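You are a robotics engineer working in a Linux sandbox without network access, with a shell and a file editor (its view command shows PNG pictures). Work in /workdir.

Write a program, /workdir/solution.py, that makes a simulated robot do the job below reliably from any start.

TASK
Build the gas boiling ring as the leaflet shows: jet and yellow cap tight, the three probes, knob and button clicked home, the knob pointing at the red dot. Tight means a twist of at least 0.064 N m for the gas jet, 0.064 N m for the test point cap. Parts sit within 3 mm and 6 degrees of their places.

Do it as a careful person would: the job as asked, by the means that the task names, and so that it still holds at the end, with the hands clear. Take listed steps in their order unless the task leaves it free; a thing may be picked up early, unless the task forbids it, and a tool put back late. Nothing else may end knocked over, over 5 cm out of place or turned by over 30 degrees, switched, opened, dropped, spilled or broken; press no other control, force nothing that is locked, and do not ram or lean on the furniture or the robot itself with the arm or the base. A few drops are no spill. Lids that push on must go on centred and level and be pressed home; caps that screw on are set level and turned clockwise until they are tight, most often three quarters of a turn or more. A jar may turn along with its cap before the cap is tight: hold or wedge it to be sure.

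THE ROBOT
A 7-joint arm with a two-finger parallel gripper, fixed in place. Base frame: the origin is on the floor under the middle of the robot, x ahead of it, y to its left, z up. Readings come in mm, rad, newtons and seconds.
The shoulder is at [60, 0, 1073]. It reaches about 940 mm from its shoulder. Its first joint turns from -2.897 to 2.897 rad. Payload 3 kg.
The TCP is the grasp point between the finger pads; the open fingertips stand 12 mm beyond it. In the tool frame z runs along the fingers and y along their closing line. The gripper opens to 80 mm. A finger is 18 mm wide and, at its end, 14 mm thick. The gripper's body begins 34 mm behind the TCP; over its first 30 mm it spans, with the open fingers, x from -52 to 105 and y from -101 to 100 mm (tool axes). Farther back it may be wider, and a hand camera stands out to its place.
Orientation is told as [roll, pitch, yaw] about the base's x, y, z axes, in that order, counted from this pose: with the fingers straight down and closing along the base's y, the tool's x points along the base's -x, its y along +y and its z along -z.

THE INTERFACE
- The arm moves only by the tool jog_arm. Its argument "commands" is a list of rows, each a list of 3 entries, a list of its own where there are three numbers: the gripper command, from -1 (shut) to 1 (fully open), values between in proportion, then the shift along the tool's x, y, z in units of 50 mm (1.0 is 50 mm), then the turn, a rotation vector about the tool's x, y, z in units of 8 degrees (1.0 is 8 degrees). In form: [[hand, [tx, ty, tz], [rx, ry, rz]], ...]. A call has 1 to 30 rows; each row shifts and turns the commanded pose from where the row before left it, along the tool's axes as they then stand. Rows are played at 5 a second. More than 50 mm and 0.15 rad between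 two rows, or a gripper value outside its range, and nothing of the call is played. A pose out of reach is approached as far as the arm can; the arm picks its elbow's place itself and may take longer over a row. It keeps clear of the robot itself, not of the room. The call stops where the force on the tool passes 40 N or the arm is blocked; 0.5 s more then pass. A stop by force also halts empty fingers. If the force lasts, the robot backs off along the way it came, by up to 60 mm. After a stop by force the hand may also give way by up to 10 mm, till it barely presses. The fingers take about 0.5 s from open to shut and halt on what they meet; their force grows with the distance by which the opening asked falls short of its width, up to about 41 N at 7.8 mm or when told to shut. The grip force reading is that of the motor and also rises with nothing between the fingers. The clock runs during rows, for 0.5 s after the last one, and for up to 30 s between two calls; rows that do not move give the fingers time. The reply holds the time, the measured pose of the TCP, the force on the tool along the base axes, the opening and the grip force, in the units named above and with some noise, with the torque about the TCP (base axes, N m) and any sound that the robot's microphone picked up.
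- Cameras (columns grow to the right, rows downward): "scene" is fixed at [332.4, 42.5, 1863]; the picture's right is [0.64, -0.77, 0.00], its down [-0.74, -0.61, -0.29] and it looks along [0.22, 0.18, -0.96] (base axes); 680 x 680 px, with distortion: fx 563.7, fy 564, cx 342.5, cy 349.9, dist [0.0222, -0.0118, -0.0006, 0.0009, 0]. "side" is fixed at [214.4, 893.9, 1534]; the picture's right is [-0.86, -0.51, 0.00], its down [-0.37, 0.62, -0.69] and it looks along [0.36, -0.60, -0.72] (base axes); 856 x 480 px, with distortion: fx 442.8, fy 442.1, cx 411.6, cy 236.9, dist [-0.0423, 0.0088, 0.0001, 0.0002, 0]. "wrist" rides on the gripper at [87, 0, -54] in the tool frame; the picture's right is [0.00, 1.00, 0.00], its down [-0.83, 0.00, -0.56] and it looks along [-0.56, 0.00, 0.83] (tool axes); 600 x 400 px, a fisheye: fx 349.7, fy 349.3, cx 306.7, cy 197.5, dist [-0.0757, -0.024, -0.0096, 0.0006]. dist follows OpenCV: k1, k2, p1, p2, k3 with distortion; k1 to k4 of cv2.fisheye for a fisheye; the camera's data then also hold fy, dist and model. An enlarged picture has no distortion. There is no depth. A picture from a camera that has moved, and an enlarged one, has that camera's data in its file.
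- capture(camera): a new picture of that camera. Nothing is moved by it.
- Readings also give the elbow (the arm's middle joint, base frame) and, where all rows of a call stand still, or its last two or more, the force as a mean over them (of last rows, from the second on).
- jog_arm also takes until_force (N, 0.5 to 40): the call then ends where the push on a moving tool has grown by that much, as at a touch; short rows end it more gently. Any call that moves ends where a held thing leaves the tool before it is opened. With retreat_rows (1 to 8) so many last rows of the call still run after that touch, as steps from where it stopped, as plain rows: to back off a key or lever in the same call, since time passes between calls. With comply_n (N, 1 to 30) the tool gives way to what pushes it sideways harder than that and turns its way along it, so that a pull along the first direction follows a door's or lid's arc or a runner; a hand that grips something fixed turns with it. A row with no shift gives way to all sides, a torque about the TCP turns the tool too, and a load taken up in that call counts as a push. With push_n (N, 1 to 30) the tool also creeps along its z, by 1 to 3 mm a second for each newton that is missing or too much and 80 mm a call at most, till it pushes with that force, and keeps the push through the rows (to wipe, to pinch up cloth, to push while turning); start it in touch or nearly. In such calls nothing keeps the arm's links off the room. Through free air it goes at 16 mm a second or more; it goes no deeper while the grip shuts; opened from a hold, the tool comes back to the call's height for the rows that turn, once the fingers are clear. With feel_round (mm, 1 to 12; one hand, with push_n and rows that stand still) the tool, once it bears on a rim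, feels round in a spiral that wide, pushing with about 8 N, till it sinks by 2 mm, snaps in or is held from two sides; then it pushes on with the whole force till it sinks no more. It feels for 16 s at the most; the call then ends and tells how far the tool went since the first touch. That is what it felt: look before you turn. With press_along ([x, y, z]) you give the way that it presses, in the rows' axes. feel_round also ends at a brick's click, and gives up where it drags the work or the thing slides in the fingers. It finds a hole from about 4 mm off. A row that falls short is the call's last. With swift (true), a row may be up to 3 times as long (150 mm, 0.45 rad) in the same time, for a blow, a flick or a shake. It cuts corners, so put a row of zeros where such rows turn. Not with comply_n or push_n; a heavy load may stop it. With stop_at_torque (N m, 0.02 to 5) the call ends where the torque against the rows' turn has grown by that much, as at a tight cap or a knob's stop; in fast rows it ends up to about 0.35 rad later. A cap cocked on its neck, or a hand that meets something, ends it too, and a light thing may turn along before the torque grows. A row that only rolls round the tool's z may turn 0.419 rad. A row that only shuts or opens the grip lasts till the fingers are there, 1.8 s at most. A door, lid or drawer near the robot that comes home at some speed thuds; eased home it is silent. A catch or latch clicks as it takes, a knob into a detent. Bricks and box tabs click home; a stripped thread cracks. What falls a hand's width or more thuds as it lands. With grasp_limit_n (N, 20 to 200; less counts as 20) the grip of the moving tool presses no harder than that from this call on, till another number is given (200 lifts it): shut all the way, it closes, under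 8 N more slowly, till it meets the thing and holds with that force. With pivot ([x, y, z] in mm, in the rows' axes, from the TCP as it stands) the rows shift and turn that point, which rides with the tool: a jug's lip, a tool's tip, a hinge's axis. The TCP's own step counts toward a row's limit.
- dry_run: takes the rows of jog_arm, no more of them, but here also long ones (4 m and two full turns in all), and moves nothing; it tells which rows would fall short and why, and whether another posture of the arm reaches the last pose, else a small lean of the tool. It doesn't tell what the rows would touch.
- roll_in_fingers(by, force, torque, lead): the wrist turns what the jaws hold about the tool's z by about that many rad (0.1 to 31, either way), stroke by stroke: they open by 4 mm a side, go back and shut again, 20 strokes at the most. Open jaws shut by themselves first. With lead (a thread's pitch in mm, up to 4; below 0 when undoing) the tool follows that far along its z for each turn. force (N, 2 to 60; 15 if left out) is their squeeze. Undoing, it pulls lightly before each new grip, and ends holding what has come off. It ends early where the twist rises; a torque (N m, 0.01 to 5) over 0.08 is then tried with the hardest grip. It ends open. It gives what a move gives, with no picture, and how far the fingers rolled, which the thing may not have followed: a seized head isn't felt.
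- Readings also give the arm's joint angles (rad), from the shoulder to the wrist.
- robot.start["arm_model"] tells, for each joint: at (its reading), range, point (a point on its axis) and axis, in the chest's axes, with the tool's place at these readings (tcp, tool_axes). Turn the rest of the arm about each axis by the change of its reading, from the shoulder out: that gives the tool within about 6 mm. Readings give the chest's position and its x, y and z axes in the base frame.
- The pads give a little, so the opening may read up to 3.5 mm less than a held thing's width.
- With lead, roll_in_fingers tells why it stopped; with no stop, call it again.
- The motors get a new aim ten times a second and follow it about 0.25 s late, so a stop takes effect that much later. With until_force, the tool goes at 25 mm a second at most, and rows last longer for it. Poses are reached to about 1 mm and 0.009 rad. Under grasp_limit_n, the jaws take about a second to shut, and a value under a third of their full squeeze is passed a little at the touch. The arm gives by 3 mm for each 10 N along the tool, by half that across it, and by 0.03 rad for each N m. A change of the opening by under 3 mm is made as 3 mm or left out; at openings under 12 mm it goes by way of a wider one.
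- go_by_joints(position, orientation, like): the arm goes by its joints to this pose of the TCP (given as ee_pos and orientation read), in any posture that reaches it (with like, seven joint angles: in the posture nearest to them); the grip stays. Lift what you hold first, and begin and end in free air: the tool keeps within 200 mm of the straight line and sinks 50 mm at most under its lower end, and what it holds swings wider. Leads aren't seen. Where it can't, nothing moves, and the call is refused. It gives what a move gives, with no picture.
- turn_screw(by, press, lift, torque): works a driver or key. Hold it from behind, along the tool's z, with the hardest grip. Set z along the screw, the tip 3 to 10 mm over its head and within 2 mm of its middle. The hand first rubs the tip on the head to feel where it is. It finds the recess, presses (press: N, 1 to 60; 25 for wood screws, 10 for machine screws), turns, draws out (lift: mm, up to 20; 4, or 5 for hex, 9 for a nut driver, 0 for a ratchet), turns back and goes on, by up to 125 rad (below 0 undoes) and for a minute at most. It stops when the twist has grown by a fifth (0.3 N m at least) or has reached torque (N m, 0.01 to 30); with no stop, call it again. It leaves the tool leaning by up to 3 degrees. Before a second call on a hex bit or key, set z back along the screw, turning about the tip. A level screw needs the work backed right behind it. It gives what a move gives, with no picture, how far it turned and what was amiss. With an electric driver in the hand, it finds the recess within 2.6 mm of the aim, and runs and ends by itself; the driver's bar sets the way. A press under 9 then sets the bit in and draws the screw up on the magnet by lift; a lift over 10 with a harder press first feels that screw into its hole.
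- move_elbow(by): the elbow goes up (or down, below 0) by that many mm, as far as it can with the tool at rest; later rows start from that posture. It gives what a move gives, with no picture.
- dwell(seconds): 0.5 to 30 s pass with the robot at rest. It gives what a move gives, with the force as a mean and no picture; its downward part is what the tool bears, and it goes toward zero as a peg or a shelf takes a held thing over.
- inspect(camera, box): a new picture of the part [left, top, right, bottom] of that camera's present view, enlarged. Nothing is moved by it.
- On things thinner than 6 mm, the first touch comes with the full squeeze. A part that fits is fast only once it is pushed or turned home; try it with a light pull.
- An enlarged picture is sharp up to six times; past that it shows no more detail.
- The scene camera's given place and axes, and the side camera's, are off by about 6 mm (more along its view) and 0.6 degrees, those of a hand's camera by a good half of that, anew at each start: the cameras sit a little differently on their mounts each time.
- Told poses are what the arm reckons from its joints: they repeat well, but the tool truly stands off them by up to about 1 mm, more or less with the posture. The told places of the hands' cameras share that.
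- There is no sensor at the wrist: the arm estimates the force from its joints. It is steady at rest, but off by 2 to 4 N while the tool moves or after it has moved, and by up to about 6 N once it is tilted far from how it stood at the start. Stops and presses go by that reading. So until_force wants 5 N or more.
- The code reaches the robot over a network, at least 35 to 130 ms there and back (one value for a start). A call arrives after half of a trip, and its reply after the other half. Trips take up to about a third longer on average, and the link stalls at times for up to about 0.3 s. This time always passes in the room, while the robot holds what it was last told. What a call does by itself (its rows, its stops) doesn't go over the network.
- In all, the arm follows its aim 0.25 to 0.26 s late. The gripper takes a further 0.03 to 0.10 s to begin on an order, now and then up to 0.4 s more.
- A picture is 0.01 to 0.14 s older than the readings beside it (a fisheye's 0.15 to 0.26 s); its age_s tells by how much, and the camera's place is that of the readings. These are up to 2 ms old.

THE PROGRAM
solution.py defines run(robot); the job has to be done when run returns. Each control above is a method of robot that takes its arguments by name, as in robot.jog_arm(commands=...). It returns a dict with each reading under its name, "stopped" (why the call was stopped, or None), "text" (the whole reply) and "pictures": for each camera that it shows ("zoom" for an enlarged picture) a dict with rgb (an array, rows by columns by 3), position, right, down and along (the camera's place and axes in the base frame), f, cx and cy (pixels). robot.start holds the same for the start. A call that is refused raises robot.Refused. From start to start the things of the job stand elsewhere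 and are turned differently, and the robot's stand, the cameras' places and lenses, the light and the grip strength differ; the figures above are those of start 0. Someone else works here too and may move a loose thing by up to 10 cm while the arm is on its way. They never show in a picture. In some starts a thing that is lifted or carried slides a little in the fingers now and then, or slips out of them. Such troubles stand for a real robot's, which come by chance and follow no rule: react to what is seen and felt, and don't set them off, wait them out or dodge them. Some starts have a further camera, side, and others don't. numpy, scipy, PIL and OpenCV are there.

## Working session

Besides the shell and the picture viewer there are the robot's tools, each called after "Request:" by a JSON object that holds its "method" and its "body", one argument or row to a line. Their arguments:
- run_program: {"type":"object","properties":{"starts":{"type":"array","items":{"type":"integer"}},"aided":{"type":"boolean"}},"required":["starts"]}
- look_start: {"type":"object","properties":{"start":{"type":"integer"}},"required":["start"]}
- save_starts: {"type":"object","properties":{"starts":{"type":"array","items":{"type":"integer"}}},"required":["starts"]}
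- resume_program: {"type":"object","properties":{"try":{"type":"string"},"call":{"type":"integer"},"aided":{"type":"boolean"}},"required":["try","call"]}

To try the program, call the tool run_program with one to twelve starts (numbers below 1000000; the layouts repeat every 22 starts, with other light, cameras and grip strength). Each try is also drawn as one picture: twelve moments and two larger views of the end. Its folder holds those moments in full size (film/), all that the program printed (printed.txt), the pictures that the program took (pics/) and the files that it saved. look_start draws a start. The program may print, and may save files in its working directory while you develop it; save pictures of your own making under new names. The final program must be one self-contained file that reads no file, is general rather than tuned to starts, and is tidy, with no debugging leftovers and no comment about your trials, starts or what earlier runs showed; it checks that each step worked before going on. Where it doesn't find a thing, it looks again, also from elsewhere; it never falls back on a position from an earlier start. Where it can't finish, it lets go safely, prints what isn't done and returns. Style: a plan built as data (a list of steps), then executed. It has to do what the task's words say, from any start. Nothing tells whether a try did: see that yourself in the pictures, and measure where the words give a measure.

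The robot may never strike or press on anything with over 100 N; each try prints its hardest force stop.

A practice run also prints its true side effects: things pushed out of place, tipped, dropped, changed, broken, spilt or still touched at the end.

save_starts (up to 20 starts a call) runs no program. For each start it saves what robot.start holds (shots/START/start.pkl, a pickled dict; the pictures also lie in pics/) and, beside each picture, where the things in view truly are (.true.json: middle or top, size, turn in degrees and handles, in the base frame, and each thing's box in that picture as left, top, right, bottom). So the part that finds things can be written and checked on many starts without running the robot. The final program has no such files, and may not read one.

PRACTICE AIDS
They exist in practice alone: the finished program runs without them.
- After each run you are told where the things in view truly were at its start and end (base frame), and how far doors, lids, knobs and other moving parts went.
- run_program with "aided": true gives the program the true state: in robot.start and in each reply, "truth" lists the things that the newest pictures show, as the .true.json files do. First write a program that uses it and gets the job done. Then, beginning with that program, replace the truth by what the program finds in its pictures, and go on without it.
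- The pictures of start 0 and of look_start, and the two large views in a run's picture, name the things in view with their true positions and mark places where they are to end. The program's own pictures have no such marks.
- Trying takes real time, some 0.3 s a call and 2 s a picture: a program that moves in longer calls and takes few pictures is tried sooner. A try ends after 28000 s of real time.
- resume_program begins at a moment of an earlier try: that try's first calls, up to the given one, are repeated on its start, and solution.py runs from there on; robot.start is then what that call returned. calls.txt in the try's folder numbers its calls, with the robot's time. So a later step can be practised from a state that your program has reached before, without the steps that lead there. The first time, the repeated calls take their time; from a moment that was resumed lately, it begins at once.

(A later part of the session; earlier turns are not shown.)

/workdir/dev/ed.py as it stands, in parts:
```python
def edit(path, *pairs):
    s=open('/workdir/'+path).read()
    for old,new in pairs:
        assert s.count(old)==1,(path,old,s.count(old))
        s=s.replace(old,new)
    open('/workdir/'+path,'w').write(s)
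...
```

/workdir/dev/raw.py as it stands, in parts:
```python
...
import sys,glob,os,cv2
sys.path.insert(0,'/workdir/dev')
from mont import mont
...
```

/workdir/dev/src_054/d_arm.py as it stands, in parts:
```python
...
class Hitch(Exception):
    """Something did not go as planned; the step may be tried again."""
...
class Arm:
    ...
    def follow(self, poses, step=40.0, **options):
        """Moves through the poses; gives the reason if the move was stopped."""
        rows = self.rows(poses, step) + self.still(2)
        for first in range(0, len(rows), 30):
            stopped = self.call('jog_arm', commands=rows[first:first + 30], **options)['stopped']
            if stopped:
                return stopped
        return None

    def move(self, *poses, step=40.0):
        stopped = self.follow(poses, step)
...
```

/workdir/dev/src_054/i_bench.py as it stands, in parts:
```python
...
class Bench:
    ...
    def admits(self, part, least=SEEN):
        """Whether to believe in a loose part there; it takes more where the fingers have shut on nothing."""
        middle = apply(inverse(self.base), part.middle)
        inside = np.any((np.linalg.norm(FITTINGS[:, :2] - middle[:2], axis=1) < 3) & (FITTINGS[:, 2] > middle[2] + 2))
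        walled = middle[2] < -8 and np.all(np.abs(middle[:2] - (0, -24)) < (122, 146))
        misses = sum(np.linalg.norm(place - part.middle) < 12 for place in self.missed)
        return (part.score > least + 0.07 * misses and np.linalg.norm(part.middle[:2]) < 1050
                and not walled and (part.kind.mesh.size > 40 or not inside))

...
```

```bash
cd /workdir && sed -n 1,400p runs/054_start97/trace.txt | awk '/STEP gas jet/{exit} {print}' | tail -n +22 | cut -c1-190; echo ------; sed -n 1,400p runs/054_start96/trace.txt | awk '/STEP gas jet/{exit} {print}' | tail -n +22 | cut -c1-190; cat src/j_hand.py
```

```text
[24]       gas knob 0.43 at [411.9  46.1 758.8] tilt 15
[24]       igniter 0.37 at [566.  -13.  773.9] tilt 2
[24]       thermocouple 0.37 at [560.  -67.9 775.3] tilt 1
[24]       pilot burner 0.30 at [560.9  34.4 772.5] tilt 1
[25] MEMORY 347
[26]   refine pilot burner True 0.53 at [570.3  39.8 773.6] tilt 0
[27] MEMORY 368
[28]   refine igniter True 0.56 at [564.4 -12.8 774.5] tilt 1
[30]   refine thermocouple True 0.48 at [558.5 -68.4 775.2] tilt 1
[32]   refine pilot burner True 0.44 at [565.5  33.2 778.2] tilt 1
[34]   refine gas jet True 0.48 at [ 400.5 -208.4  747.8] tilt 89
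[34]   plan none
[34]   HALT [484.8 357.2 810. ] [0. 0. 1.]
[34]   plan cost 26.1 at [-8.1  3.9 13.2] hold lean 70 tool x [-0.9 -0.2 -0.4] z [ 0.4  0.1 -0.9]
[37]   refine gas jet True 0.64 at [ 400.6 -208.4  748.1] tilt 90
[37]   plan cost 26.1 at [-8.1  3.8 13.2] hold lean 70 tool x [-0.9 -0.2 -0.4] z [ 0.4  0.1 -0.9]
[42]   lower 0.2 [-0.1 -0.2] F [-0.4, -0.6, -0.3]
[43]   grasp 15.4/24.0 gap 14 skew 0.6 [-8.5  3.8 12.9]
[47] HITCH the gas jet is not seen in the fingers
[47]   gauge [0. 0. 0.] [0. 0. 0.] 0.07 0.15 n180 at [484.9 356.8 844.8] tilt 0
[48]   RECOVERED True
[54]     jog_arm {'until_force': 7.0} [529.5, 173.3, 826.5] F [0.9, -1.9, 0.6] w 15.4 ['stopped in row 4: touch']
[54]   lower 1.6 [-0.3 -0.4] F [0.9, -1.9, 0.6]
[56]   REVIEWED ['gas jet', 'test point cap', 'igniter']
[58]   refine gas jet True 0.64 at [527.2 183.7 818.3] tilt 90
[58]   plan cost 5.9 at [-7.  0. 12.] hold lean 30 tool x [ 0.1 -0.5 -0.9] z [-0.1  0.9 -0.5]
[61]   refine gas jet True 0.58 at [527.9 175.6 818.3] tilt 90
[61]   plan cost 5.7 at [-7.  0. 18.] hold lean 30 tool x [ 0.1 -0.5 -0.9] z [-0.1  0.9 -0.5]
[64]   refine gas jet True 0.58 at [527.8 175.  818.3] tilt 90
[64]   plan cost 5.3 at [-7.   0.  16.5] hold lean 30 tool x [ 0.1 -0.5 -0.9] z [-0.1  0.9 -0.5]
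[65] MEMORY 455
[69]   lower 0.2 [0.3 0.3] F [1.7, -2.0, 1.7]
[70] HITCH the fingers shut on 0.0 mm, not on the gas jet
[72]   RECOVERED False
[72]   REVIEWED ['gas jet', 'test point cap', 'igniter']
[74]   refine gas jet False 0.58 at [527.8 175.  818.3] tilt 90
[76] find_parts 15s wanted 1 found 3
[76]       gas jet 0.38 at [530.4 206.2 821.4] tilt 72
[76]       gas jet 0.35 at [507.2 308.8 822.7] tilt 12
[76]       gas jet 0.31 at [503.8 220.3 821.9] tilt 6
[78]   refine gas jet True 0.57 at [529.4 205.2 818.3] tilt 90
[80]   refine gas jet True 0.27 at [504.1 309.5 820.2] tilt 5
[82]   refine gas jet True 0.23 at [502.5 222.7 820.4] tilt 6
[84]   refine gas jet True 0.56 at [529.6 205.3 818.3] tilt 90
[84]   plan none
[84]   HALT [484.8 347.2 818.5] [0. 1. 0.]
[84]   plan cost 23.4 at [-10.4  -0.    9.9] hold lean 88 tool x [-0.5  0.8  0.4] z [-0.2  0.4 -0.9]
[87]   refine gas jet True 0.61 at [530.  205.4 818.4] tilt 91
[87]   plan cost 23.3 at [-10.4  -0.1   9.7] hold lean 90 tool x [-0.5  0.8  0.4] z [-0.2  0.4 -0.9]
[92]   lower -0.0 [0.4 0.3] F [3.7, -1.7, 0.2]
[93]   grasp 19.2/24.0 gap 14 skew 0.1 [-4.4 10.   9.4]
[95]     jog_arm {} [503.9, 313.3, 867.4] F [0.1, -0.9, -0.6] w 0.0 ['stopped in row 30: the held thing left the tool']
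[95] HITCH the arm was stopped: stopped in row 30: the held thing left the tool; the commanded pose is now the measured one
[97]   RECOVERED False
[97]   REVIEWED ['gas jet', 'test point cap', 'igniter']
[99]   refine gas jet True 0.24 at [504.1 310.2 820.2] tilt 1
[101]   refine gas jet False 0.24 at [504.1 310.2 820.2] tilt 1
[103] find_parts 18s wanted 1 found 3
[103]       gas jet 0.40 at [445.2 361.9 818.1] tilt 89
[103]       gas jet 0.40 at [500.7 224.5 823. ] tilt 11
[103]       gas jet 0.38 at [546.6 268.4 822.9] tilt 11
[106]   refine gas jet True 0.56 at [445.3 362.2 818. ] tilt 90
[108]   refine gas jet True 0.42 at [502.4 219.1 821.8] tilt 60
[110]   refine gas jet False 0.38 at [546.6 268.4 822.9] tilt 11
[112]   refine gas jet True 0.56 at [445.  362.4 818. ] tilt 90
[112]   plan cost 6.6 at [-7.  0. 18.] hold lean 30 tool x [-0.3 -0.4  0.9] z [-0.5 -0.7 -0.5]
[116]   refine gas jet True 0.68 at [445.5 363.3 818. ] tilt 90
[116]   plan cost 6.4 at [-5.5 -0.  21. ] hold lean 30 tool x [-0.3 -0.4  0.9] z [-0.5 -0.7 -0.5]
[121]   lower 0.2 [-0.1  0.3] F [-1.1, -0.7, 1.4]
[122]   grasp 15.5/16 gap 16 skew 0.0 [ 5.6 -0.2 21.1]
[125]   gauge [-0.3  0.   0.3] [ 0.8 -0.  -0.5] 0.46 0.47 n30 at [503.  267.  865.6] tilt 1
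[125]      base 0.44 [0.  0.4 0.1]
[130]   lower 0.2 [-0.4 -0.4] F [1.9, -1.3, 1.8]
[131]   gauge [-0.4 -0.1  0.3] [ 0.6 -0.  -0.3] 0.52 0.52 n30 at [503.2 267.5 846.3] tilt 1
[131]      base 0.42 [-0.  -0.1  0. ]
[134]     jog_arm {'until_force': 7.0} [506.1, 260.5, 847.2] F [1.0, -0.1, 1.5] w 15.5 ['stopped in row 6: touch']
[134]   lower 5.7 [ 0.7 -0.3] F [1.0, -0.1, 1.5]
[134]   offered [-0.2 -0.7  3.7]
[139]      base 0.54 [-0.1 -0.3 -0.1]
[144]   lower -0.1 [-0.1 -0.3] F [0.6, -1.1, 0.3]
[145]     roll_in_fingers {} [504.0, 266.3, 838.2] F [0.2, -2.3, -1.8] w 26.4 ['stopped: the twist at the wrist rose to the torque asked for']
[146]     roll_in_fingers {} [504.1, 266.4, 838.2] F [-0.4, -1.4, -0.2] w 24.3 ['stopped: the twist at the wrist rose to the torque asked for']
[148]      base 0.52 [ 0.2 -0.2  0.1]
[148]   seat gas jet [-0.  0. -0.] [-0.2 -0.1 17. ] 0.64
------
[31]       knob bezel 0.47 at [589.3 120.7 744. ] tilt 0
[31]       thermocouple 0.38 at [598.7 344.8 775.4] tilt 0
[31]       igniter 0.34 at [558.1 387.6 774.1] tilt 4
[31]       gas jet 0.32 at [729.9 310.3 749.9] tilt 127
[32] MEMORY 346
[34]   refine thermocouple True 0.40 at [596.9 345.6 775.1] tilt 1
[35] MEMORY 368
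[37]   refine igniter True 0.56 at [557.9 386.1 774.4] tilt 1
[39]   refine gas jet True 0.60 at [728.6 313.4 749.8] tilt 126
[51] find_parts 193s wanted 1 found 3
[51]       pan rest 0.40 at [582.3 509.  777.5] tilt 6
[51]       pan rest 0.40 at [359.8 251.1 782. ] tilt 5
[51]       pan rest 0.11 at [ 64.4 541.9 752.6] tilt 41
[55]   refine pan rest True 0.56 at [586.7 496.7 787.1] tilt 2
[58]   refine pan rest False 0.40 at [359.8 251.1 782. ] tilt 5
[61]   refine pan rest False 0.11 at [ 64.4 541.9 752.6] tilt 41
[64]   refine gas jet True 0.60 at [729.7 313.1 749.6] tilt 126
[64]   plan none
[64]   HALT [404.1 489.1 818.8] [ 0.7 -0.7  0. ]
[64]   plan cost 27.6 at [-9.2  0.5  1. ] hold lean 115 tool x [-0.2 -0.9 -0.4] z [ 0.1  0.4 -0.9]
[67]   refine gas jet True 0.62 at [728.  313.7 749.4] tilt 124
[67]   plan cost 28.0 at [-10.5   1.2  -0. ] hold lean 112 tool x [-0.2 -0.9 -0.4] z [ 0.1  0.4 -0.9]
[72]   lower 0.5 [0.4 0. ] F [-2.4, 0.4, -0.2]
[73] HITCH the fingers shut on 0.0 mm, not on the gas jet
[75]   RECOVERED False
[75]   REVIEWED ['gas jet', 'test point cap', 'igniter']
[77]   refine gas jet False 0.62 at [728.  313.7 749.4] tilt 124
[79] find_parts 11s wanted 1 found 1
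[79]       gas jet 0.43 at [729.5 283.1 748.4] tilt 100
[81]   refine gas jet True 0.44 at [729.8 283.4 747.5] tilt 90
[81]   plan none
[81]   HALT [411.2 482.  810.3] [0. 0. 1.]
[81]   plan cost 13.3 at [-10.   0.  15.] hold lean 65 tool x [-0.6  0.7  0.4] z [-0.3  0.3 -0.9]
[84]   refine gas jet True 0.60 at [730.  283.4 747.6] tilt 90
[84]   plan cost 13.2 at [-10.   0.  15.] hold lean 65 tool x [-0.6  0.7  0.4] z [-0.3  0.3 -0.9]
[89]   lower 0.7 [ 0. -0.] F [-3.1, -2.8, 0.7]
[90]   grasp 15.4/16 gap 16 skew 0.0 [ 9.1  0.1 16. ]
[92] MEMORY 385
[94]     move_elbow {} [418.3, 474.3, 850.7] F [-4.5, -2.9, -1.1] w 15.2 []
[95]   gauge [ 0.3 -0.3  0.8] [-0.1 -0.   0.2] 0.43 0.43 n30 at [410.6 482.5 845.1] tilt 0
[100]     jog_arm {'until_force': 7.0} [418.7, 473.7, 825.5] F [-4.3, -1.9, 1.3] w 15.2 ['stopped in row 5: touch']
[100]   lower 1.5 [-0.1 -0.1] F [-4.3, -1.9, 1.3]
[104]   refine gas jet True 0.49 at [410.2 480.6 819.9] tilt 0
[104]   plan cost 0.7 at [-0.   0.  15.5] hold lean 0 tool x [-0.3 -1.  -0. ] z [ 0.  0. -1.]
[107]   refine gas jet True 0.68 at [409.5 481.6 820.6] tilt 0
[107]   plan cost 0.6 at [-0.  0. 14.] hold lean 0 tool x [-0.3 -1.  -0. ] z [ 0.  0. -1.]
[112]   lower -0.2 [0.3 0.2] F [-2.0, 0.5, -1.0]
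[113]   grasp 16.0/16 gap 16 skew 0.0 [ 0.4  0.3 13.9]
[116]   gauge [-0.4 -0.5  0.4] [-0.2 -0.   0. ] 0.36 0.38 n30 at [377.3 569.  865.3] tilt 0
[116]      base 0.50 [-1.6 -0.1  0.1]
[121]   lower -0.2 [ 0.4 -0.2] F [-2.6, -0.4, 1.1]
[122]   gauge [-0.3 -0.1  0.2] [-0.1 -0.   0. ] 0.42 0.43 n30 at [375.1 568.5 845.8] tilt 1
[122]      base 0.48 [0.1 0.1 0.2]
[125]     jog_arm {'until_force': 7.0} [375.8, 569.1, 840.3] F [-1.3, -0.3, 1.7] w 16.0 ['stopped in row 6: touch']
[125]   lower 5.3 [1.1 0.9] F [-1.3, -0.3, 1.7]
[125]   offered [-0.1  1.4  3.3]
[130]      base 0.52 [-0.  -0.7  0.2]
[135]   lower 0.3 [0.3 0.8] F [-1.5, -1.5, 1.6]
[136]     roll_in_fingers {} [374.9, 569.1, 838.8] F [-0.6, -0.7, -0.4] w 24.4 ['stopped: the twist at the wrist rose to the torque asked for']
[137]     roll_in_fingers {} [374.6, 568.9, 838.8] F [-2.7, -0.1, 0.4] w 24.4 ['stopped: the twist at the wrist rose to the torque asked for']
[139]      base 0.56 [0.5 1.5 0.4]
[139]   seat gas jet [0.  0.1 0. ] [  0.5  -0.2 -14.8] 0.57


# ---------------------------------------------------------------- moving the hand over the bench

HEADROOM, SAG, TOUCH, EMPTY = 10.0, 14.0, 7.0, 0.8
LINE_OF_SIGHT = np.array([-0.56, 0, 0.83])
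TURNS = np.array([spin(Z, angle) for angle in circle(24)])


def arch(heights):
    """The lowest line that bends only downward and passes over all the heights."""
    marks, top = np.arange(len(heights)), heights.copy()
    for first, last in itertools.combinations(marks, 2):
        top = np.maximum(top, np.interp(marks, [first, last], heights[[first, last]], -np.inf, -np.inf))
    return top


def alike(tools, other):
    return np.all(np.abs(tools - other)[..., :3, :] < [0.35, 0.35, 0.35, 7], axis=(-2, -1))


@dataclass
class Grip:
    cost: float
    hold: Hold = None
    tool: np.ndarray = None


def best_grip(batches, entries, exits):
    """The best hold that takes a part from its place to a goal; its cost is infinite where there is none."""
    best = Grip(np.inf)
    for batch in batches:
        if batch[0].cost < best.cost and batch[0].entry is not None:
            batch = tuple(itertools.compress(batch, entries(batch)[1] < best.cost))
        if batch and batch[0].cost < best.cost and np.isfinite(exits(batch)).any():
            tools, costs = entries(batch)
            costs = costs + exits(batch)
            if costs.min() < best.cost:
                best = Grip(costs.min(), batch[np.argmin(costs)], tools[np.argmin(costs)])
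    return best


def lies_for(part, grip):
    """Ways to let a part go tilted: so that it settles on its foot or its side, or else as the grip lifts it."""
    kind, righting = part.kind, rotvec(swing(part.pose[:3, 2], Z))
    if kind.holder and part.pose[2, 2] > 0.9:
        return [spin(Y, angle) for angle in (1.2, -1.2, 0.8, -0.8) if kind is not PAN_REST]
    lies = [pose(turn=righting - share * kind.tipping * unit(righting)) @ part.pose for share in (0.4, 0.7, 0.88)
            if not kind.holder and np.linalg.norm(righting) > kind.tipping]
    return lies + ([grip.tool @ inverse(grip.hold.at)] if grip.hold else [])


class Hand:
    """Moves the gripper, and the part in it, clear of what stands on the bench."""

    def __init__(self, arm, bench):
        self.arm, self.bench = arm, bench
        self.held, self.width, self.origin = None, 0.0, None

    @property
    def carried(self):
        """The held part's pose in the room."""
        return self.arm.tool @ self.held.pose

    def safe_heights(self, tools):
        """How high each tool pose has to be for passing over things, even if the held part sags in the fingers."""
        relief = self.bench.relief()
        room = np.minimum(relief.hand_room(tools, self.arm.opening, 12), relief.arm_room(self.arm.posture(tools), 12))
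        if self.held:
            room = np.minimum(room, relief.room_at(tools @ self.held.pose, self.held.kind.mesh.cloud(4.0), 12) - SAG)
        return tools[:, 2, 3] + HEADROOM - room

    def rise(self, height=0.0):
        """Lifts the tool straight up by so much, or more till it is clear of its neighbours."""
        tool = self.arm.tool
        height = max(height, self.safe_heights(tool[None])[0] - tool[2, 3])
        if height > 2:
            self.arm.move(raised(tool, height), step=12 if self.held else 25)

    def approach(self, target):
        """Goes to the target, or as low over it as is safe from the side."""
        arm = self.arm
        self.rise()
        if arm.wound:
            arm.unwind()
        way = arm.between(arm.tool, target, 10 if self.held else 13, 0.042)
        heights = self.safe_heights(way)
        heights[1:-1] = ndimage.maximum_filter1d(heights, 3)[1:-1]
        heights[[0, -1]] = np.maximum(heights, way[:, 2, 3])[[0, -1]]
        way[:, 2, 3] = arch(heights)
        arm.move(*way[:0:-3][::-1])
        arm.lift_elbow()
        if apart(arm.tool, way[-1]) > 1.5:
            arm.move(way[-1])

    def lower(self, target, force=TOUCH):
        """Sinks straight to the target, or till something resists; gives how far over it the tool stays."""
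        arm = self.arm
        gap = (arm.tool - target)[2, 3]
        miss = inverse(arm.tool) @ raised(target, gap)
        if np.linalg.norm(miss[:3, 3]) > 6 or np.linalg.norm(rotvec(miss)) > 0.1:
            raise Hitch('the arm does not reach the place')
        for height, step in ((max(gap - 2, 0), 2.0), (12.0, 5.0), (4.0, 2.0), (0.0, 2.0)):
            if (height < gap - 1 or not height) and arm.follow([raised(target, height)], step, until_force=force):
                break
        return (arm.tool - target)[2, 3]

    def press(self, force, harder=False, **options):
        """Presses straight down till something clicks or the time is up, and takes the load off again."""
        arm = self.arm
        down = (arm.tool[:3, :3].T @ -Z).tolist()
        for _ in range(1 if options else 2):
            if not arm.heard:
                arm.call('jog_arm', commands=arm.still(12), push_n=force, press_along=down, **options)
        if harder and not arm.heard:
            arm.follow([raised(arm.tool, -2)], 0.5, until_force=6)
        if arm.reading['force'][2] > 12:
            arm.move(raised(arm.tool, 0.02 * arm.reading['force'][2]))

    def straighten(self, seat):
        """Leans the held part, whose foot has found the seat's mouth, till it stands right over the seat."""
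        carried = self.carried
        foot, grip = np.r_[seat[:2, 3], carried[2, 3]], apply(carried, inverse(self.held.pose)[2, 3] * Z)
        tool = pose(foot) @ swing(grip - foot, Z) @ pose(-foot) @ self.arm.tool
        self.arm.move(tool)
        self.held.pose = inverse(tool) @ pose(foot, carried[:3, :3])

    def grasp(self, part, hold):
        """Shuts on the part, and checks that it is between the fingers."""
        self.arm.set_jaws(0)
        least = part.kind.least if hold.entry is None else EMPTY
        if self.arm.opening < least:
            self.bench.missed.append(part.middle)
        if not least <= self.arm.opening < hold.width + 3.5:
            raise Hitch(f'the fingers shut on {self.arm.opening:.1f} mm, not on the {part.kind.name}')
        self.bench.loose.remove(part)
        self.bench.note_holder(part)
        self.held = Part(part.kind, inverse(self.arm.tool) @ part.pose if hold.entry is None else inverse(hold.at))
        self.origin, self.width = part.pose, self.arm.opening

    def release(self):
        """Opens a little; gives the part as it is left."""
        part = Part(self.held.kind, self.carried, 1.0)
        self.held = None
        self.arm.set_jaws(self.width + 9)
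        return part

    def back_off(self):
        """Draws the fingers back along their own line if they stand under something."""
        if self.bench.relief().hand_room(self.arm.tool[None], self.arm.opening, 0)[0] < -8:
            self.arm.move(self.arm.tool @ pose(-36 * Z), step=9)

    def nudge(self, part, shunned):
        """Pushes the part to where the hand has more room, if there is a way to; shuns that push from then on."""
        arm = self.arm
        nudges = sorted(self.plan_nudges(part),
                        key=lambda nudge: nudge[0] + sum(3 * alike(nudge[1], other) for other in shunned))
        for _, start, stroke, shift in nudges[:1]:
            shunned.append(start)
            self.rise(20)
            arm.set_jaws(0)
            self.approach(start)
            start = raised(start, max(self.lower(raised(start, -6)) - 5.2, -0.5))
            arm.move(start)
            arm.follow([shifted(start, stroke)], 2.0, until_force=2 * TOUCH)
            part.pose = shifted(part.pose, shift)
            self.rise(20)
            arm.set_jaws(50)

    def has_lost_it(self):
        return self.arm.opening < EMPTY

    def has_slid(self):
        """Whether the part has slid so far that it hangs by a thin end, if at all."""
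        return self.arm.opening < 0.7 * self.width - 1.5

    def costs(self, relief, tools, width, opening):
        """How poor each tool pose is for holding something of that width; infinite where the hand has no room."""
        shape, tools = tools.shape[:-2], tools.reshape(-1, 4, 4)
        costs = np.where((tools[:, 2, 2] < -0.3) & (np.abs(tools[:, 2, 1]) < 0.5), 4 * tools[:, 2, 1] ** 2, np.inf)

        def barred(room):
            return np.where(room < 0.7, np.inf, 0)

        def of_arm(tools):
            posture = self.arm.posture(tools)
            return 2 * posture.strain + barred(relief.arm_room(posture, 2))

        def of_hand(tools):
            swept = np.vstack([fingers(gap).cloud(3.0) for gap in range(round(width), round(opening), 24)])
            room = np.minimum(relief.hand_room(tools, opening, 2), relief.room_at(tools, swept, 0))
            wide = relief.hand_room(tools, opening, 6, 2)
            return barred(room) + 0.5 * ramp(room, 3, 0.7) + ramp(room - wide, 0, 4) * ramp(wide, 3, 0)

        for stage in (lambda tools: barred(relief.hand_room(tools, opening, 2, 20)), of_arm, of_hand):
            left = np.isfinite(costs)
            if left.any():
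                costs[left] += stage(tools[left])
        return costs.reshape(shape)

    def entries(self, relief, part, shunned=(), near=None):
        """A function that gives, for a batch of holds, the best tool pose to take the part with each, and its cost."""
        @functools.cache
        def judge(batch):
            tools = np.array([hold.tools(part) for hold in batch])
            costs = self.costs(relief, tools, batch[0].width, batch[0].opening) + [[hold.cost] for hold in batch]
            costs += sum(2 * alike(tools, other) for other in shunned)
            for index in np.flatnonzero(np.isfinite(costs[:, 0])) if batch[0].entry is not None else ():
                turned = tools[index, 0] @ inverse(batch[index].at)
                costs[index] += 8 * ramp(relief.room(apply(turned, part.kind.mesh.cloud(4.0)), 0), -3, -20)
            if near is not None:
                costs += np.linalg.norm((tools - near)[..., :3, :3], axis=(-2, -1))
            return tools[np.arange(len(batch)), costs.argmin(axis=1)], costs.min(axis=1)
        return judge

    def exits(self, relief, goals):
        """A function that tells how poor each hold of a batch is for setting a part down at the best of the goals."""
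        @functools.cache
        def judge(batch):
            tools = np.array([goals @ hold.at for hold in batch])
            grazing = ramp(tools[..., 2, :3] @ LINE_OF_SIGHT, -0.5, -0.15)
            costs = self.costs(relief, tools, batch[0].width, batch[0].width + 9) + 2 * grazing
            return costs.min(axis=1, initial=np.inf)
        return judge

    def plan_grip(self, part, goals, shunned=(), near=None, anyhow=False, gone=()):
        relief = self.bench.relief(part, *gone)
        return best_grip(part.batches(anyhow), self.entries(relief, part, shunned, near), self.exits(relief, goals))

    def can_take(self, part, *gone):
        """Whether the hand has room for any hold on the part, were those other parts gone."""
        entries = self.entries(self.bench.relief(part, *gone), part)
        return any(np.isfinite(entries(batch)[1]).any() for batch in part.batches(anyhow=True))

    def can_nudge(self, part, *gone):
        return any(self.plan_nudges(part, *gone))

    def plan_nudges(self, part, *gone):
        """The pushes with shut fingers after which the part can be taken: cost, tool pose, stroke, part's shift."""
        relief, batches, alone = self.bench.relief(part, *gone), part.batches(anyhow=True), Relief(0)
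        alone.add(part.kind.mesh, part.pose)
        cloud = apply(part.pose, part.kind.mesh.cloud(3.0))
        turns = STANCES[::5] @ pose(-12 * Z)
        for angle, far in itertools.product(circle(4 if part.kind.holder else 8), (10, 20, 30)):
            way = level(heading(part.pose[:, 2]) + angle)
            gaps = cloud[:, 2] - relief.under(cloud + np.arange(0, far + 1, 2)[:, None, None] * way, 0)
            jams = np.sum(gaps < -2, axis=1)
            if jams[-1] > 2 or jams.max() > 2 + jams[0] * (part.pose[2, 2] < 0.9) or gaps[-1].min() > MAT + 2:
                continue
            behind = (cloud - part.middle)[np.abs((cloud - part.middle) @ np.cross(way, Z)) < 14] @ way
            starts = shifted(turns, part.middle + (behind.min() - 17) * way)
            starts[:, 2, 3] += 1.2 - relief.room_at(starts, FINGERTIPS, 2)
            met = np.array([alone.room(apply(starts, FINGERTIPS) + step * way, 0) < -1.5 for step in range(0, 36, 2)])
            run_up = 2 * met.argmax(axis=0)
            strokes = (run_up + far)[:, None] * way
            costs = np.where(run_up > 0, self.costs(relief, starts, 0, 1) + 0.05 * run_up, np.inf)
            for share in (0.3, 0.7, 1):
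                costs[relief.hand_room(np.array(list(map(shifted, starts, share * strokes))), 0, 2, 2) < 0.7] = np.inf
            best, pushed = np.argmin(costs), Part(part.kind, shifted(part.pose, far * way))
            if np.isfinite(costs[best]):
                after = best_grip(batches, self.entries(relief, pushed), lambda batch: 0).cost
                if np.isfinite(after):
                    yield costs[best] + after + far / 20, starts[best], strokes[best], far * way

    def plan_halt(self, part, goals):
        """Poses in which the part can be set down, to be taken again for one of the goals or for a further halt."""
        relief, kind = self.bench.relief(part), part.kind
        here, onward = self.entries(relief, part), self.exits(relief, goals)
        batches = [batch for batch in part.batches(anyhow=True) if np.isfinite(here(batch)[1]).any()]
        places = self.bench.free_places(relief, kind.mesh.size / 2 + 10, self.arm.shoulder)
        standing = [resting(kind, np.eye(4), place, relief) for place in places if not kind.holder]
        lying = [resting(kind, spin(Z, yaw) @ fall, place, relief)
                 for place in places for fall in kind.falls if -0.9 < fall[2, 2] < 0.5 for yaw in circle(8)]
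        to_stand = self.exits(relief, np.reshape([T @ TURNS[::2] for T in standing[:3]], (-1, 4, 4)))
        for halts, exits in ((standing, onward), (lying, onward), (lying, to_stand)):
            costs = [best_grip(Part(kind, T).batches(), self.entries(relief, Part(kind, T)), exits).cost for T in halts]
            for cost, T in sorted(zip(costs, halts), key=lambda pair: pair[0])[:16]:
                poses = T @ (kind.spins if halts is lying else TURNS)
                if np.isfinite(cost) and np.isfinite(best_grip(batches, here, self.exits(relief, poses)).cost):
                    return poses
        lies = lies_for(part, best_grip(batches, here, lambda batch: 0))
        for lie, lift, place in itertools.product(lies, (0, 8), places[:4]):
            poses = raised([resting(kind, turn @ pose(turn=lie[:3, :3]), place, relief) for turn in TURNS[::2]], lift)
            if np.isfinite(best_grip(batches, here, self.exits(relief, poses)).cost):
                return poses
        raise Hitch(f'no hold takes the {kind.name} to its seat')

    def plan_placing(self, goals, shunned=()):
        """The goal at which the hand has the best place, holding the part as it does."""
        tools = goals @ inverse(self.held.pose)
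        for relief, lift in itertools.product((self.bench.relief(), self.bench.relief(self.held)), (0, 1.5, 3)):
            costs = self.costs(relief, raised(tools, lift), self.width + 1.2, self.width + 10)
            if np.isfinite(costs.min()):
                costs += sum(2 * alike(tools, other) for other in shunned)
                return goals[np.argmin(costs + 0.1 * np.abs(self.arm.posture(tools).roll + 0.785))]
        raise Hitch(f'the hand has no room to set the {self.held.kind.name} down')
```

```bash
cd /workdir && cat > /tmp/e.py <<'EOF'
import sys; sys.path.insert(0,'/workdir/dev')
from ed import edit
edit('src/l_job.py',
("""                return None
        raise Hitch(f'the hand has no room to take""","""                return None
        bench.missed.append(part.middle)
        raise Hitch(f'the hand has no room to take"""))
edit('src/i_bench.py',
("it takes more where the fingers have shut on nothing.","it takes more where the fingers have failed to get one."))
EOF
python /tmp/e.py; grep -h -o "heard[^']*" runs/05*/trace.txt | sed 's/[0-9.]\+/N/g' | sort | uniq -c | sort -rn | head; cat src/a_geom.py | head -60; cat src/d_arm.py src/f_eyes.py; python dev/build.py dev/trace.py
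```

```text
    128 heard: snap
"""Builds the gas boiling ring as its leaflet shows."""
import contextlib
import functools
import itertools
from dataclasses import dataclass

import cv2
import numpy as np
from scipy import ndimage
from scipy.spatial.transform import Rotation

# ---------------------------------------------------------------- poses (4 x 4, mm)

X, Y, Z = np.eye(3)


def unit(v):
    v = np.asarray(v, float)
    return v / (np.linalg.norm(v, axis=-1, keepdims=True) + 1e-12)


def pose(place=(0, 0, 0), turn=(0, 0, 0)):
    """A pose from a place and a rotation vector or matrix."""
    T = np.eye(4)
    turn = np.asarray(turn, float)
    T[:3, :3] = turn if turn.ndim == 2 else cv2.Rodrigues(turn)[0]
    T[:3, 3] = place
    return T


def spin(axis, angle):
    return pose(turn=np.asarray(axis, float) * angle)


def inverse(T):
    return pose(-T[:3, :3].T @ T[:3, 3], T[:3, :3].T)


def apply(T, points):
    """The points as placed by a pose, or by each of a stack of poses."""
    place = T[:3, 3] if T.ndim == 2 else T[:, None, :3, 3]
    return np.asarray(points, float) @ np.swapaxes(T[..., :3, :3], -1, -2) + place


def shifted(T, by):
    return pose(by) @ T


def raised(T, by):
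    return shifted(T, by * Z)


def apart(A, B):
    return float(np.linalg.norm(A[:3, 3] - B[:3, 3]))


def dot(a, b):
    return np.sum(a * b, axis=-1)




# ---------------------------------------------------------------- the arm

DOWN = pose(turn=np.diag([-1.0, 1.0, -1.0]))
UPPER_ARM, FOREARM, WRIST_ASIDE, WRIST_ALONG = 326.6, 392.8, 88.0, 207.0
ROW_MM, ROW_RAD = 50.0, np.radians(8)
EASY_JOINTS = [-0.3, 0.0, 2.4, 0.0, 1.0, 0.0]


class Hitch(Exception):
    """Something did not go as planned; the step may be tried again."""


class Posture:
    """How the arm stands, elbow up, for each of a stack of tool poses."""

    def __init__(self, shoulder, tools):
        x, y, z, place = np.moveaxis(tools[:, :3], -1, 0)
        hub = place - WRIST_ALONG * z - shoulder
        hinge = np.cross(Z, unit(hub * [1, 1, 0]))
        for _ in range(12):
            aside = unit(np.cross(z, hinge))
            wrist = hub - WRIST_ASIDE * aside
            span, out = np.linalg.norm(wrist, axis=1), unit(wrist * [1, 1, 0])
            bend = np.arccos(np.clip((span ** 2 + FOREARM ** 2 - UPPER_ARM ** 2) / (2 * span * FOREARM), -1, 1))
            slope = (np.arcsin(wrist[:, 2] / span) - bend - 0.212)[:, None]
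            fore, side = out * np.cos(slope) + Z * np.sin(slope), np.cross(Z, out)
            square = np.cross(fore, z)
            hinge = unit(0.15 * hinge + square * np.where(dot(square, side) < 0, -1, 1)[:, None])
        self.azimuth = np.arctan2(out[:, 1], out[:, 0])
        self.roll = wrapped(np.arctan2(dot(y, aside), -dot(x, aside)) + 0.785) - 0.785
        nod = np.arctan2(dot(square, hinge), dot(fore, z))
        twist = np.arccos(np.clip(dot(side, hinge), -1, 1))
        loads = np.array([ramp(span, 660, 717), ramp(span, 330, 225), ramp(np.abs(self.roll + 0.785), 2.1, 2.72),
                          ramp(nod, 0.5, -0.5), ramp(nod, 2.4, 3.05), ramp(twist, 0.9, 1.7)])
        self.strain = np.where(loads.max(axis=0) < 1, np.sum(loads ** 2, axis=0), np.inf)
        joints = [wrist + across * hinge - back * fore for across in (-70, 0, 70) for back in (0, 110, 220)]
        self.joints = shoulder + np.stack(joints + [hub, (hub + wrist) / 2], axis=1)


class Arm:
    """The robot's controls, in terms of tool poses."""

    def __init__(self, robot):
        self.robot, self.reading, self.grip, self.heard, self.wound = robot, robot.start, 1.0, [], False
        self.shoulder = np.add(robot.start['chest position'], robot.start['arm_model']['point'][0])

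    @property
    def tool(self):
        turn = Rotation.from_euler('xyz', self.reading['orientation']).as_matrix()
        return pose(self.reading['ee_pos'], turn) @ DOWN

    @property
    def opening(self):
        return self.reading['grip_width']

    def posture(self, tools):
        return Posture(self.shoulder, np.reshape(tools, (-1, 4, 4)))

    def call(self, control, **arguments):
        try:
            reply = getattr(self.robot, control)(**arguments)
        except self.robot.Refused as refusal:
            self.reading = self.robot.dwell(seconds=0.5)
            raise Hitch(f'{control} was refused: {refusal}') from refusal
        if 'ee_pos' in reply:
            self.reading = reply
            self.wound |= 'out of reach' in reply['text']
        self.heard += [line for line in reply['text'].splitlines() if line.startswith('heard')]
        return reply

    def still(self, count):
        return [[self.grip, [0, 0, 0], [0, 0, 0]]] * count

    def rows(self, poses, step=40.0, turn=0.13):
        """The rows that lead from where the tool stands through the poses."""
        rows, last = [], self.tool
        for target in poses:
            change = inverse(last) @ target
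            shift, rotation = change[:3, 3], rotvec(change)
            count = int(max(np.linalg.norm(shift) / step, np.linalg.norm(rotation) / turn)) + 1
            for i in range(count):
                along = pose(turn=rotation * i / count)[:3, :3].T @ shift / count
                rows.append([self.grip, (along / ROW_MM).tolist(), (rotation / count / ROW_RAD).tolist()])
            last = target
        return rows

    def follow(self, poses, step=40.0, **options):
        """Moves through the poses; gives the reason if the move was stopped."""
        rows = self.rows(poses, step) + self.still(2)
        for first in range(0, len(rows), 30):
            stopped = self.call('jog_arm', commands=rows[first:first + 30], **options)['stopped']
            if stopped:
                return stopped
        return None

    def move(self, *poses, step=40.0):
        stopped = self.follow(poses, step)
        if stopped:
            raise Hitch(f'the arm was stopped: {stopped}')

    def set_jaws(self, opening, **options):
        self.grip = float(np.clip(opening / 40 - 1, -1, 1))
        self.call('jog_arm', commands=self.still(3), **options)

    def lift_elbow(self):
        """Brings the elbow back up where it has sunk to one side."""
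        if abs(self.reading['joint angles'][2]) > 0.8:
            self.wound |= abs(self.call('move_elbow', by=200)['joint angles'][2]) > 1.5

    def unwind(self):
        """Lifts the hand high, and takes an arm that has run into its joints' ends back to an easy posture."""
        self.follow([raised(self.tool, max((self.shoulder - self.tool[:3, 3])[2], 0))], 25)
        azimuth, self.wound = heading(self.tool[:3, 3] - self.shoulder), False
        self.call('go_by_joints', position=(self.shoulder + 420 * level(azimuth)).tolist(), orientation=[0, 0, azimuth],
                  like=[azimuth, *EASY_JOINTS])

    def between(self, start, end, step, turn):
        """Poses on the way from one to another: round the shoulder, and rolling the way that the last joint allows."""
        def swivel(angle):
            return pose(self.shoulder, angle * Z) @ pose(-self.shoulder)

        ends = self.posture([start, end])
        sweep, allowed = np.diff(ends.azimuth)[0], np.diff(ends.roll)[0]
        last = swivel(-sweep) @ end
        lean = rotvec(swing(start[:3, 2], last[:3, 2]))
        roll = allowed + wrapped(rotvec(inverse(pose(turn=lean) @ start) @ last)[2] - allowed)
        count = max(apart(start, end) * (1 + sweep ** 2 / 16) / step, (np.linalg.norm(lean) + abs(roll - sweep)) / turn)
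        poses = []
        for share in np.linspace(0, 1, int(count) + 2):
            T = pose(turn=lean * share) @ start @ spin(Z, roll * share)
            T[:3, 3] = start[:3, 3] + share * (last - start)[:3, 3]
            poses.append(swivel(sweep * share) @ T)
        return np.array(poses)


# ---------------------------------------------------------------- the cameras

class Eyes:
    """Takes enlarged pictures with the hand's camera, and picks the places to take them from."""

    def __init__(self, arm):
        self.arm, self.lens = arm, arm.robot.start['pictures']['wrist']
        self.rig = inverse(arm.tool) @ View(self.lens).told
        self.mount, self.cast = np.eye(4), (0, 0)

    def pixel(self, point):
        """Where a point lies in the camera's distorted picture, and the pixels to a mm there."""
        lens, seen = self.lens, apply(inverse(self.arm.tool @ self.rig), point)
        matrix = np.array([[lens['f'], 0, lens['cx']], [0, lens.get('fy', lens['f']), lens['cy']], [0, 0, 1]])
        project = cv2.fisheye.projectPoints if lens.get('model') == 'fisheye' else cv2.projectPoints
        distortion = np.array(lens.get('dist', [0] * 4), float)
        pixel = project(seen.reshape(1, 1, 3), np.zeros(3), np.zeros(3), matrix, distortion)[0]
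        return pixel.ravel(), lens['f'] / np.linalg.norm(seen)

    def zoom(self, point, radius):
        """A picture of what lies within the radius of the point."""
        size = np.array(self.lens['rgb'].shape[1::-1])
        pixel, scale = self.pixel(point)
        half = min(max(radius * scale, 34), size.min() / 2)
        middle = np.clip(pixel, half, size - half)
        box = np.rint([*(middle - half), *(middle + half)]).astype(int).tolist()
        view = View(self.arm.call('inspect', camera='wrist', box=box)['pictures']['zoom'], self.mount, self.cast,
                    opening=self.arm.opening)
        view.tool = view.told @ inverse(self.rig)
        return view

    def viewpoint(self, relief, point, distance, slant, unlike=()):
        """A free tool pose that aims the camera at the point, from another side than the given views."""
        choices = itertools.product((0.8, 1, 1.3, 1.7), circle(12), (1.1, 0.8, 0.5, 0.25, 0, -0.3))
        stretch, yaws, pitches = np.array(list(choices)).T
        tools = np.array([spin(Z, yaw) @ spin(Y, pitch) @ DOWN for yaw, pitch in zip(yaws, pitches)])
        looks = (tools @ self.rig)[:, :3]
        eyes = point - (distance * stretch)[:, None] * looks[:, :, 2]
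        tools[:, :3, 3] = eyes - looks[:, :, 3]
        posture, now = self.arm.posture(tools), self.arm.posture(self.arm.tool)
        cost = (2 * posture.strain + 3 * (np.arccos(-looks[:, 2, 2]) - slant) ** 2 + 2 * np.abs(stretch - 1)
                + 0.6 * pitches ** 2 + 0.1 * np.abs(posture.roll - now.roll) + 3 * relief.screens(eyes, point))
        cost[np.minimum(relief.hand_room(tools, self.arm.opening, 16, 5), relief.arm_room(posture, 16)) < 15] = np.inf
        for view in unlike:
            cost += 2 * ramp(looks[:, :, 2] @ unit(point - view.eye), 0.75, 1.0)
        if np.isinf(cost.min()):
            raise Hitch('there is no place to look from')
        return tools[np.argmin(cost)]
2531 lines
```

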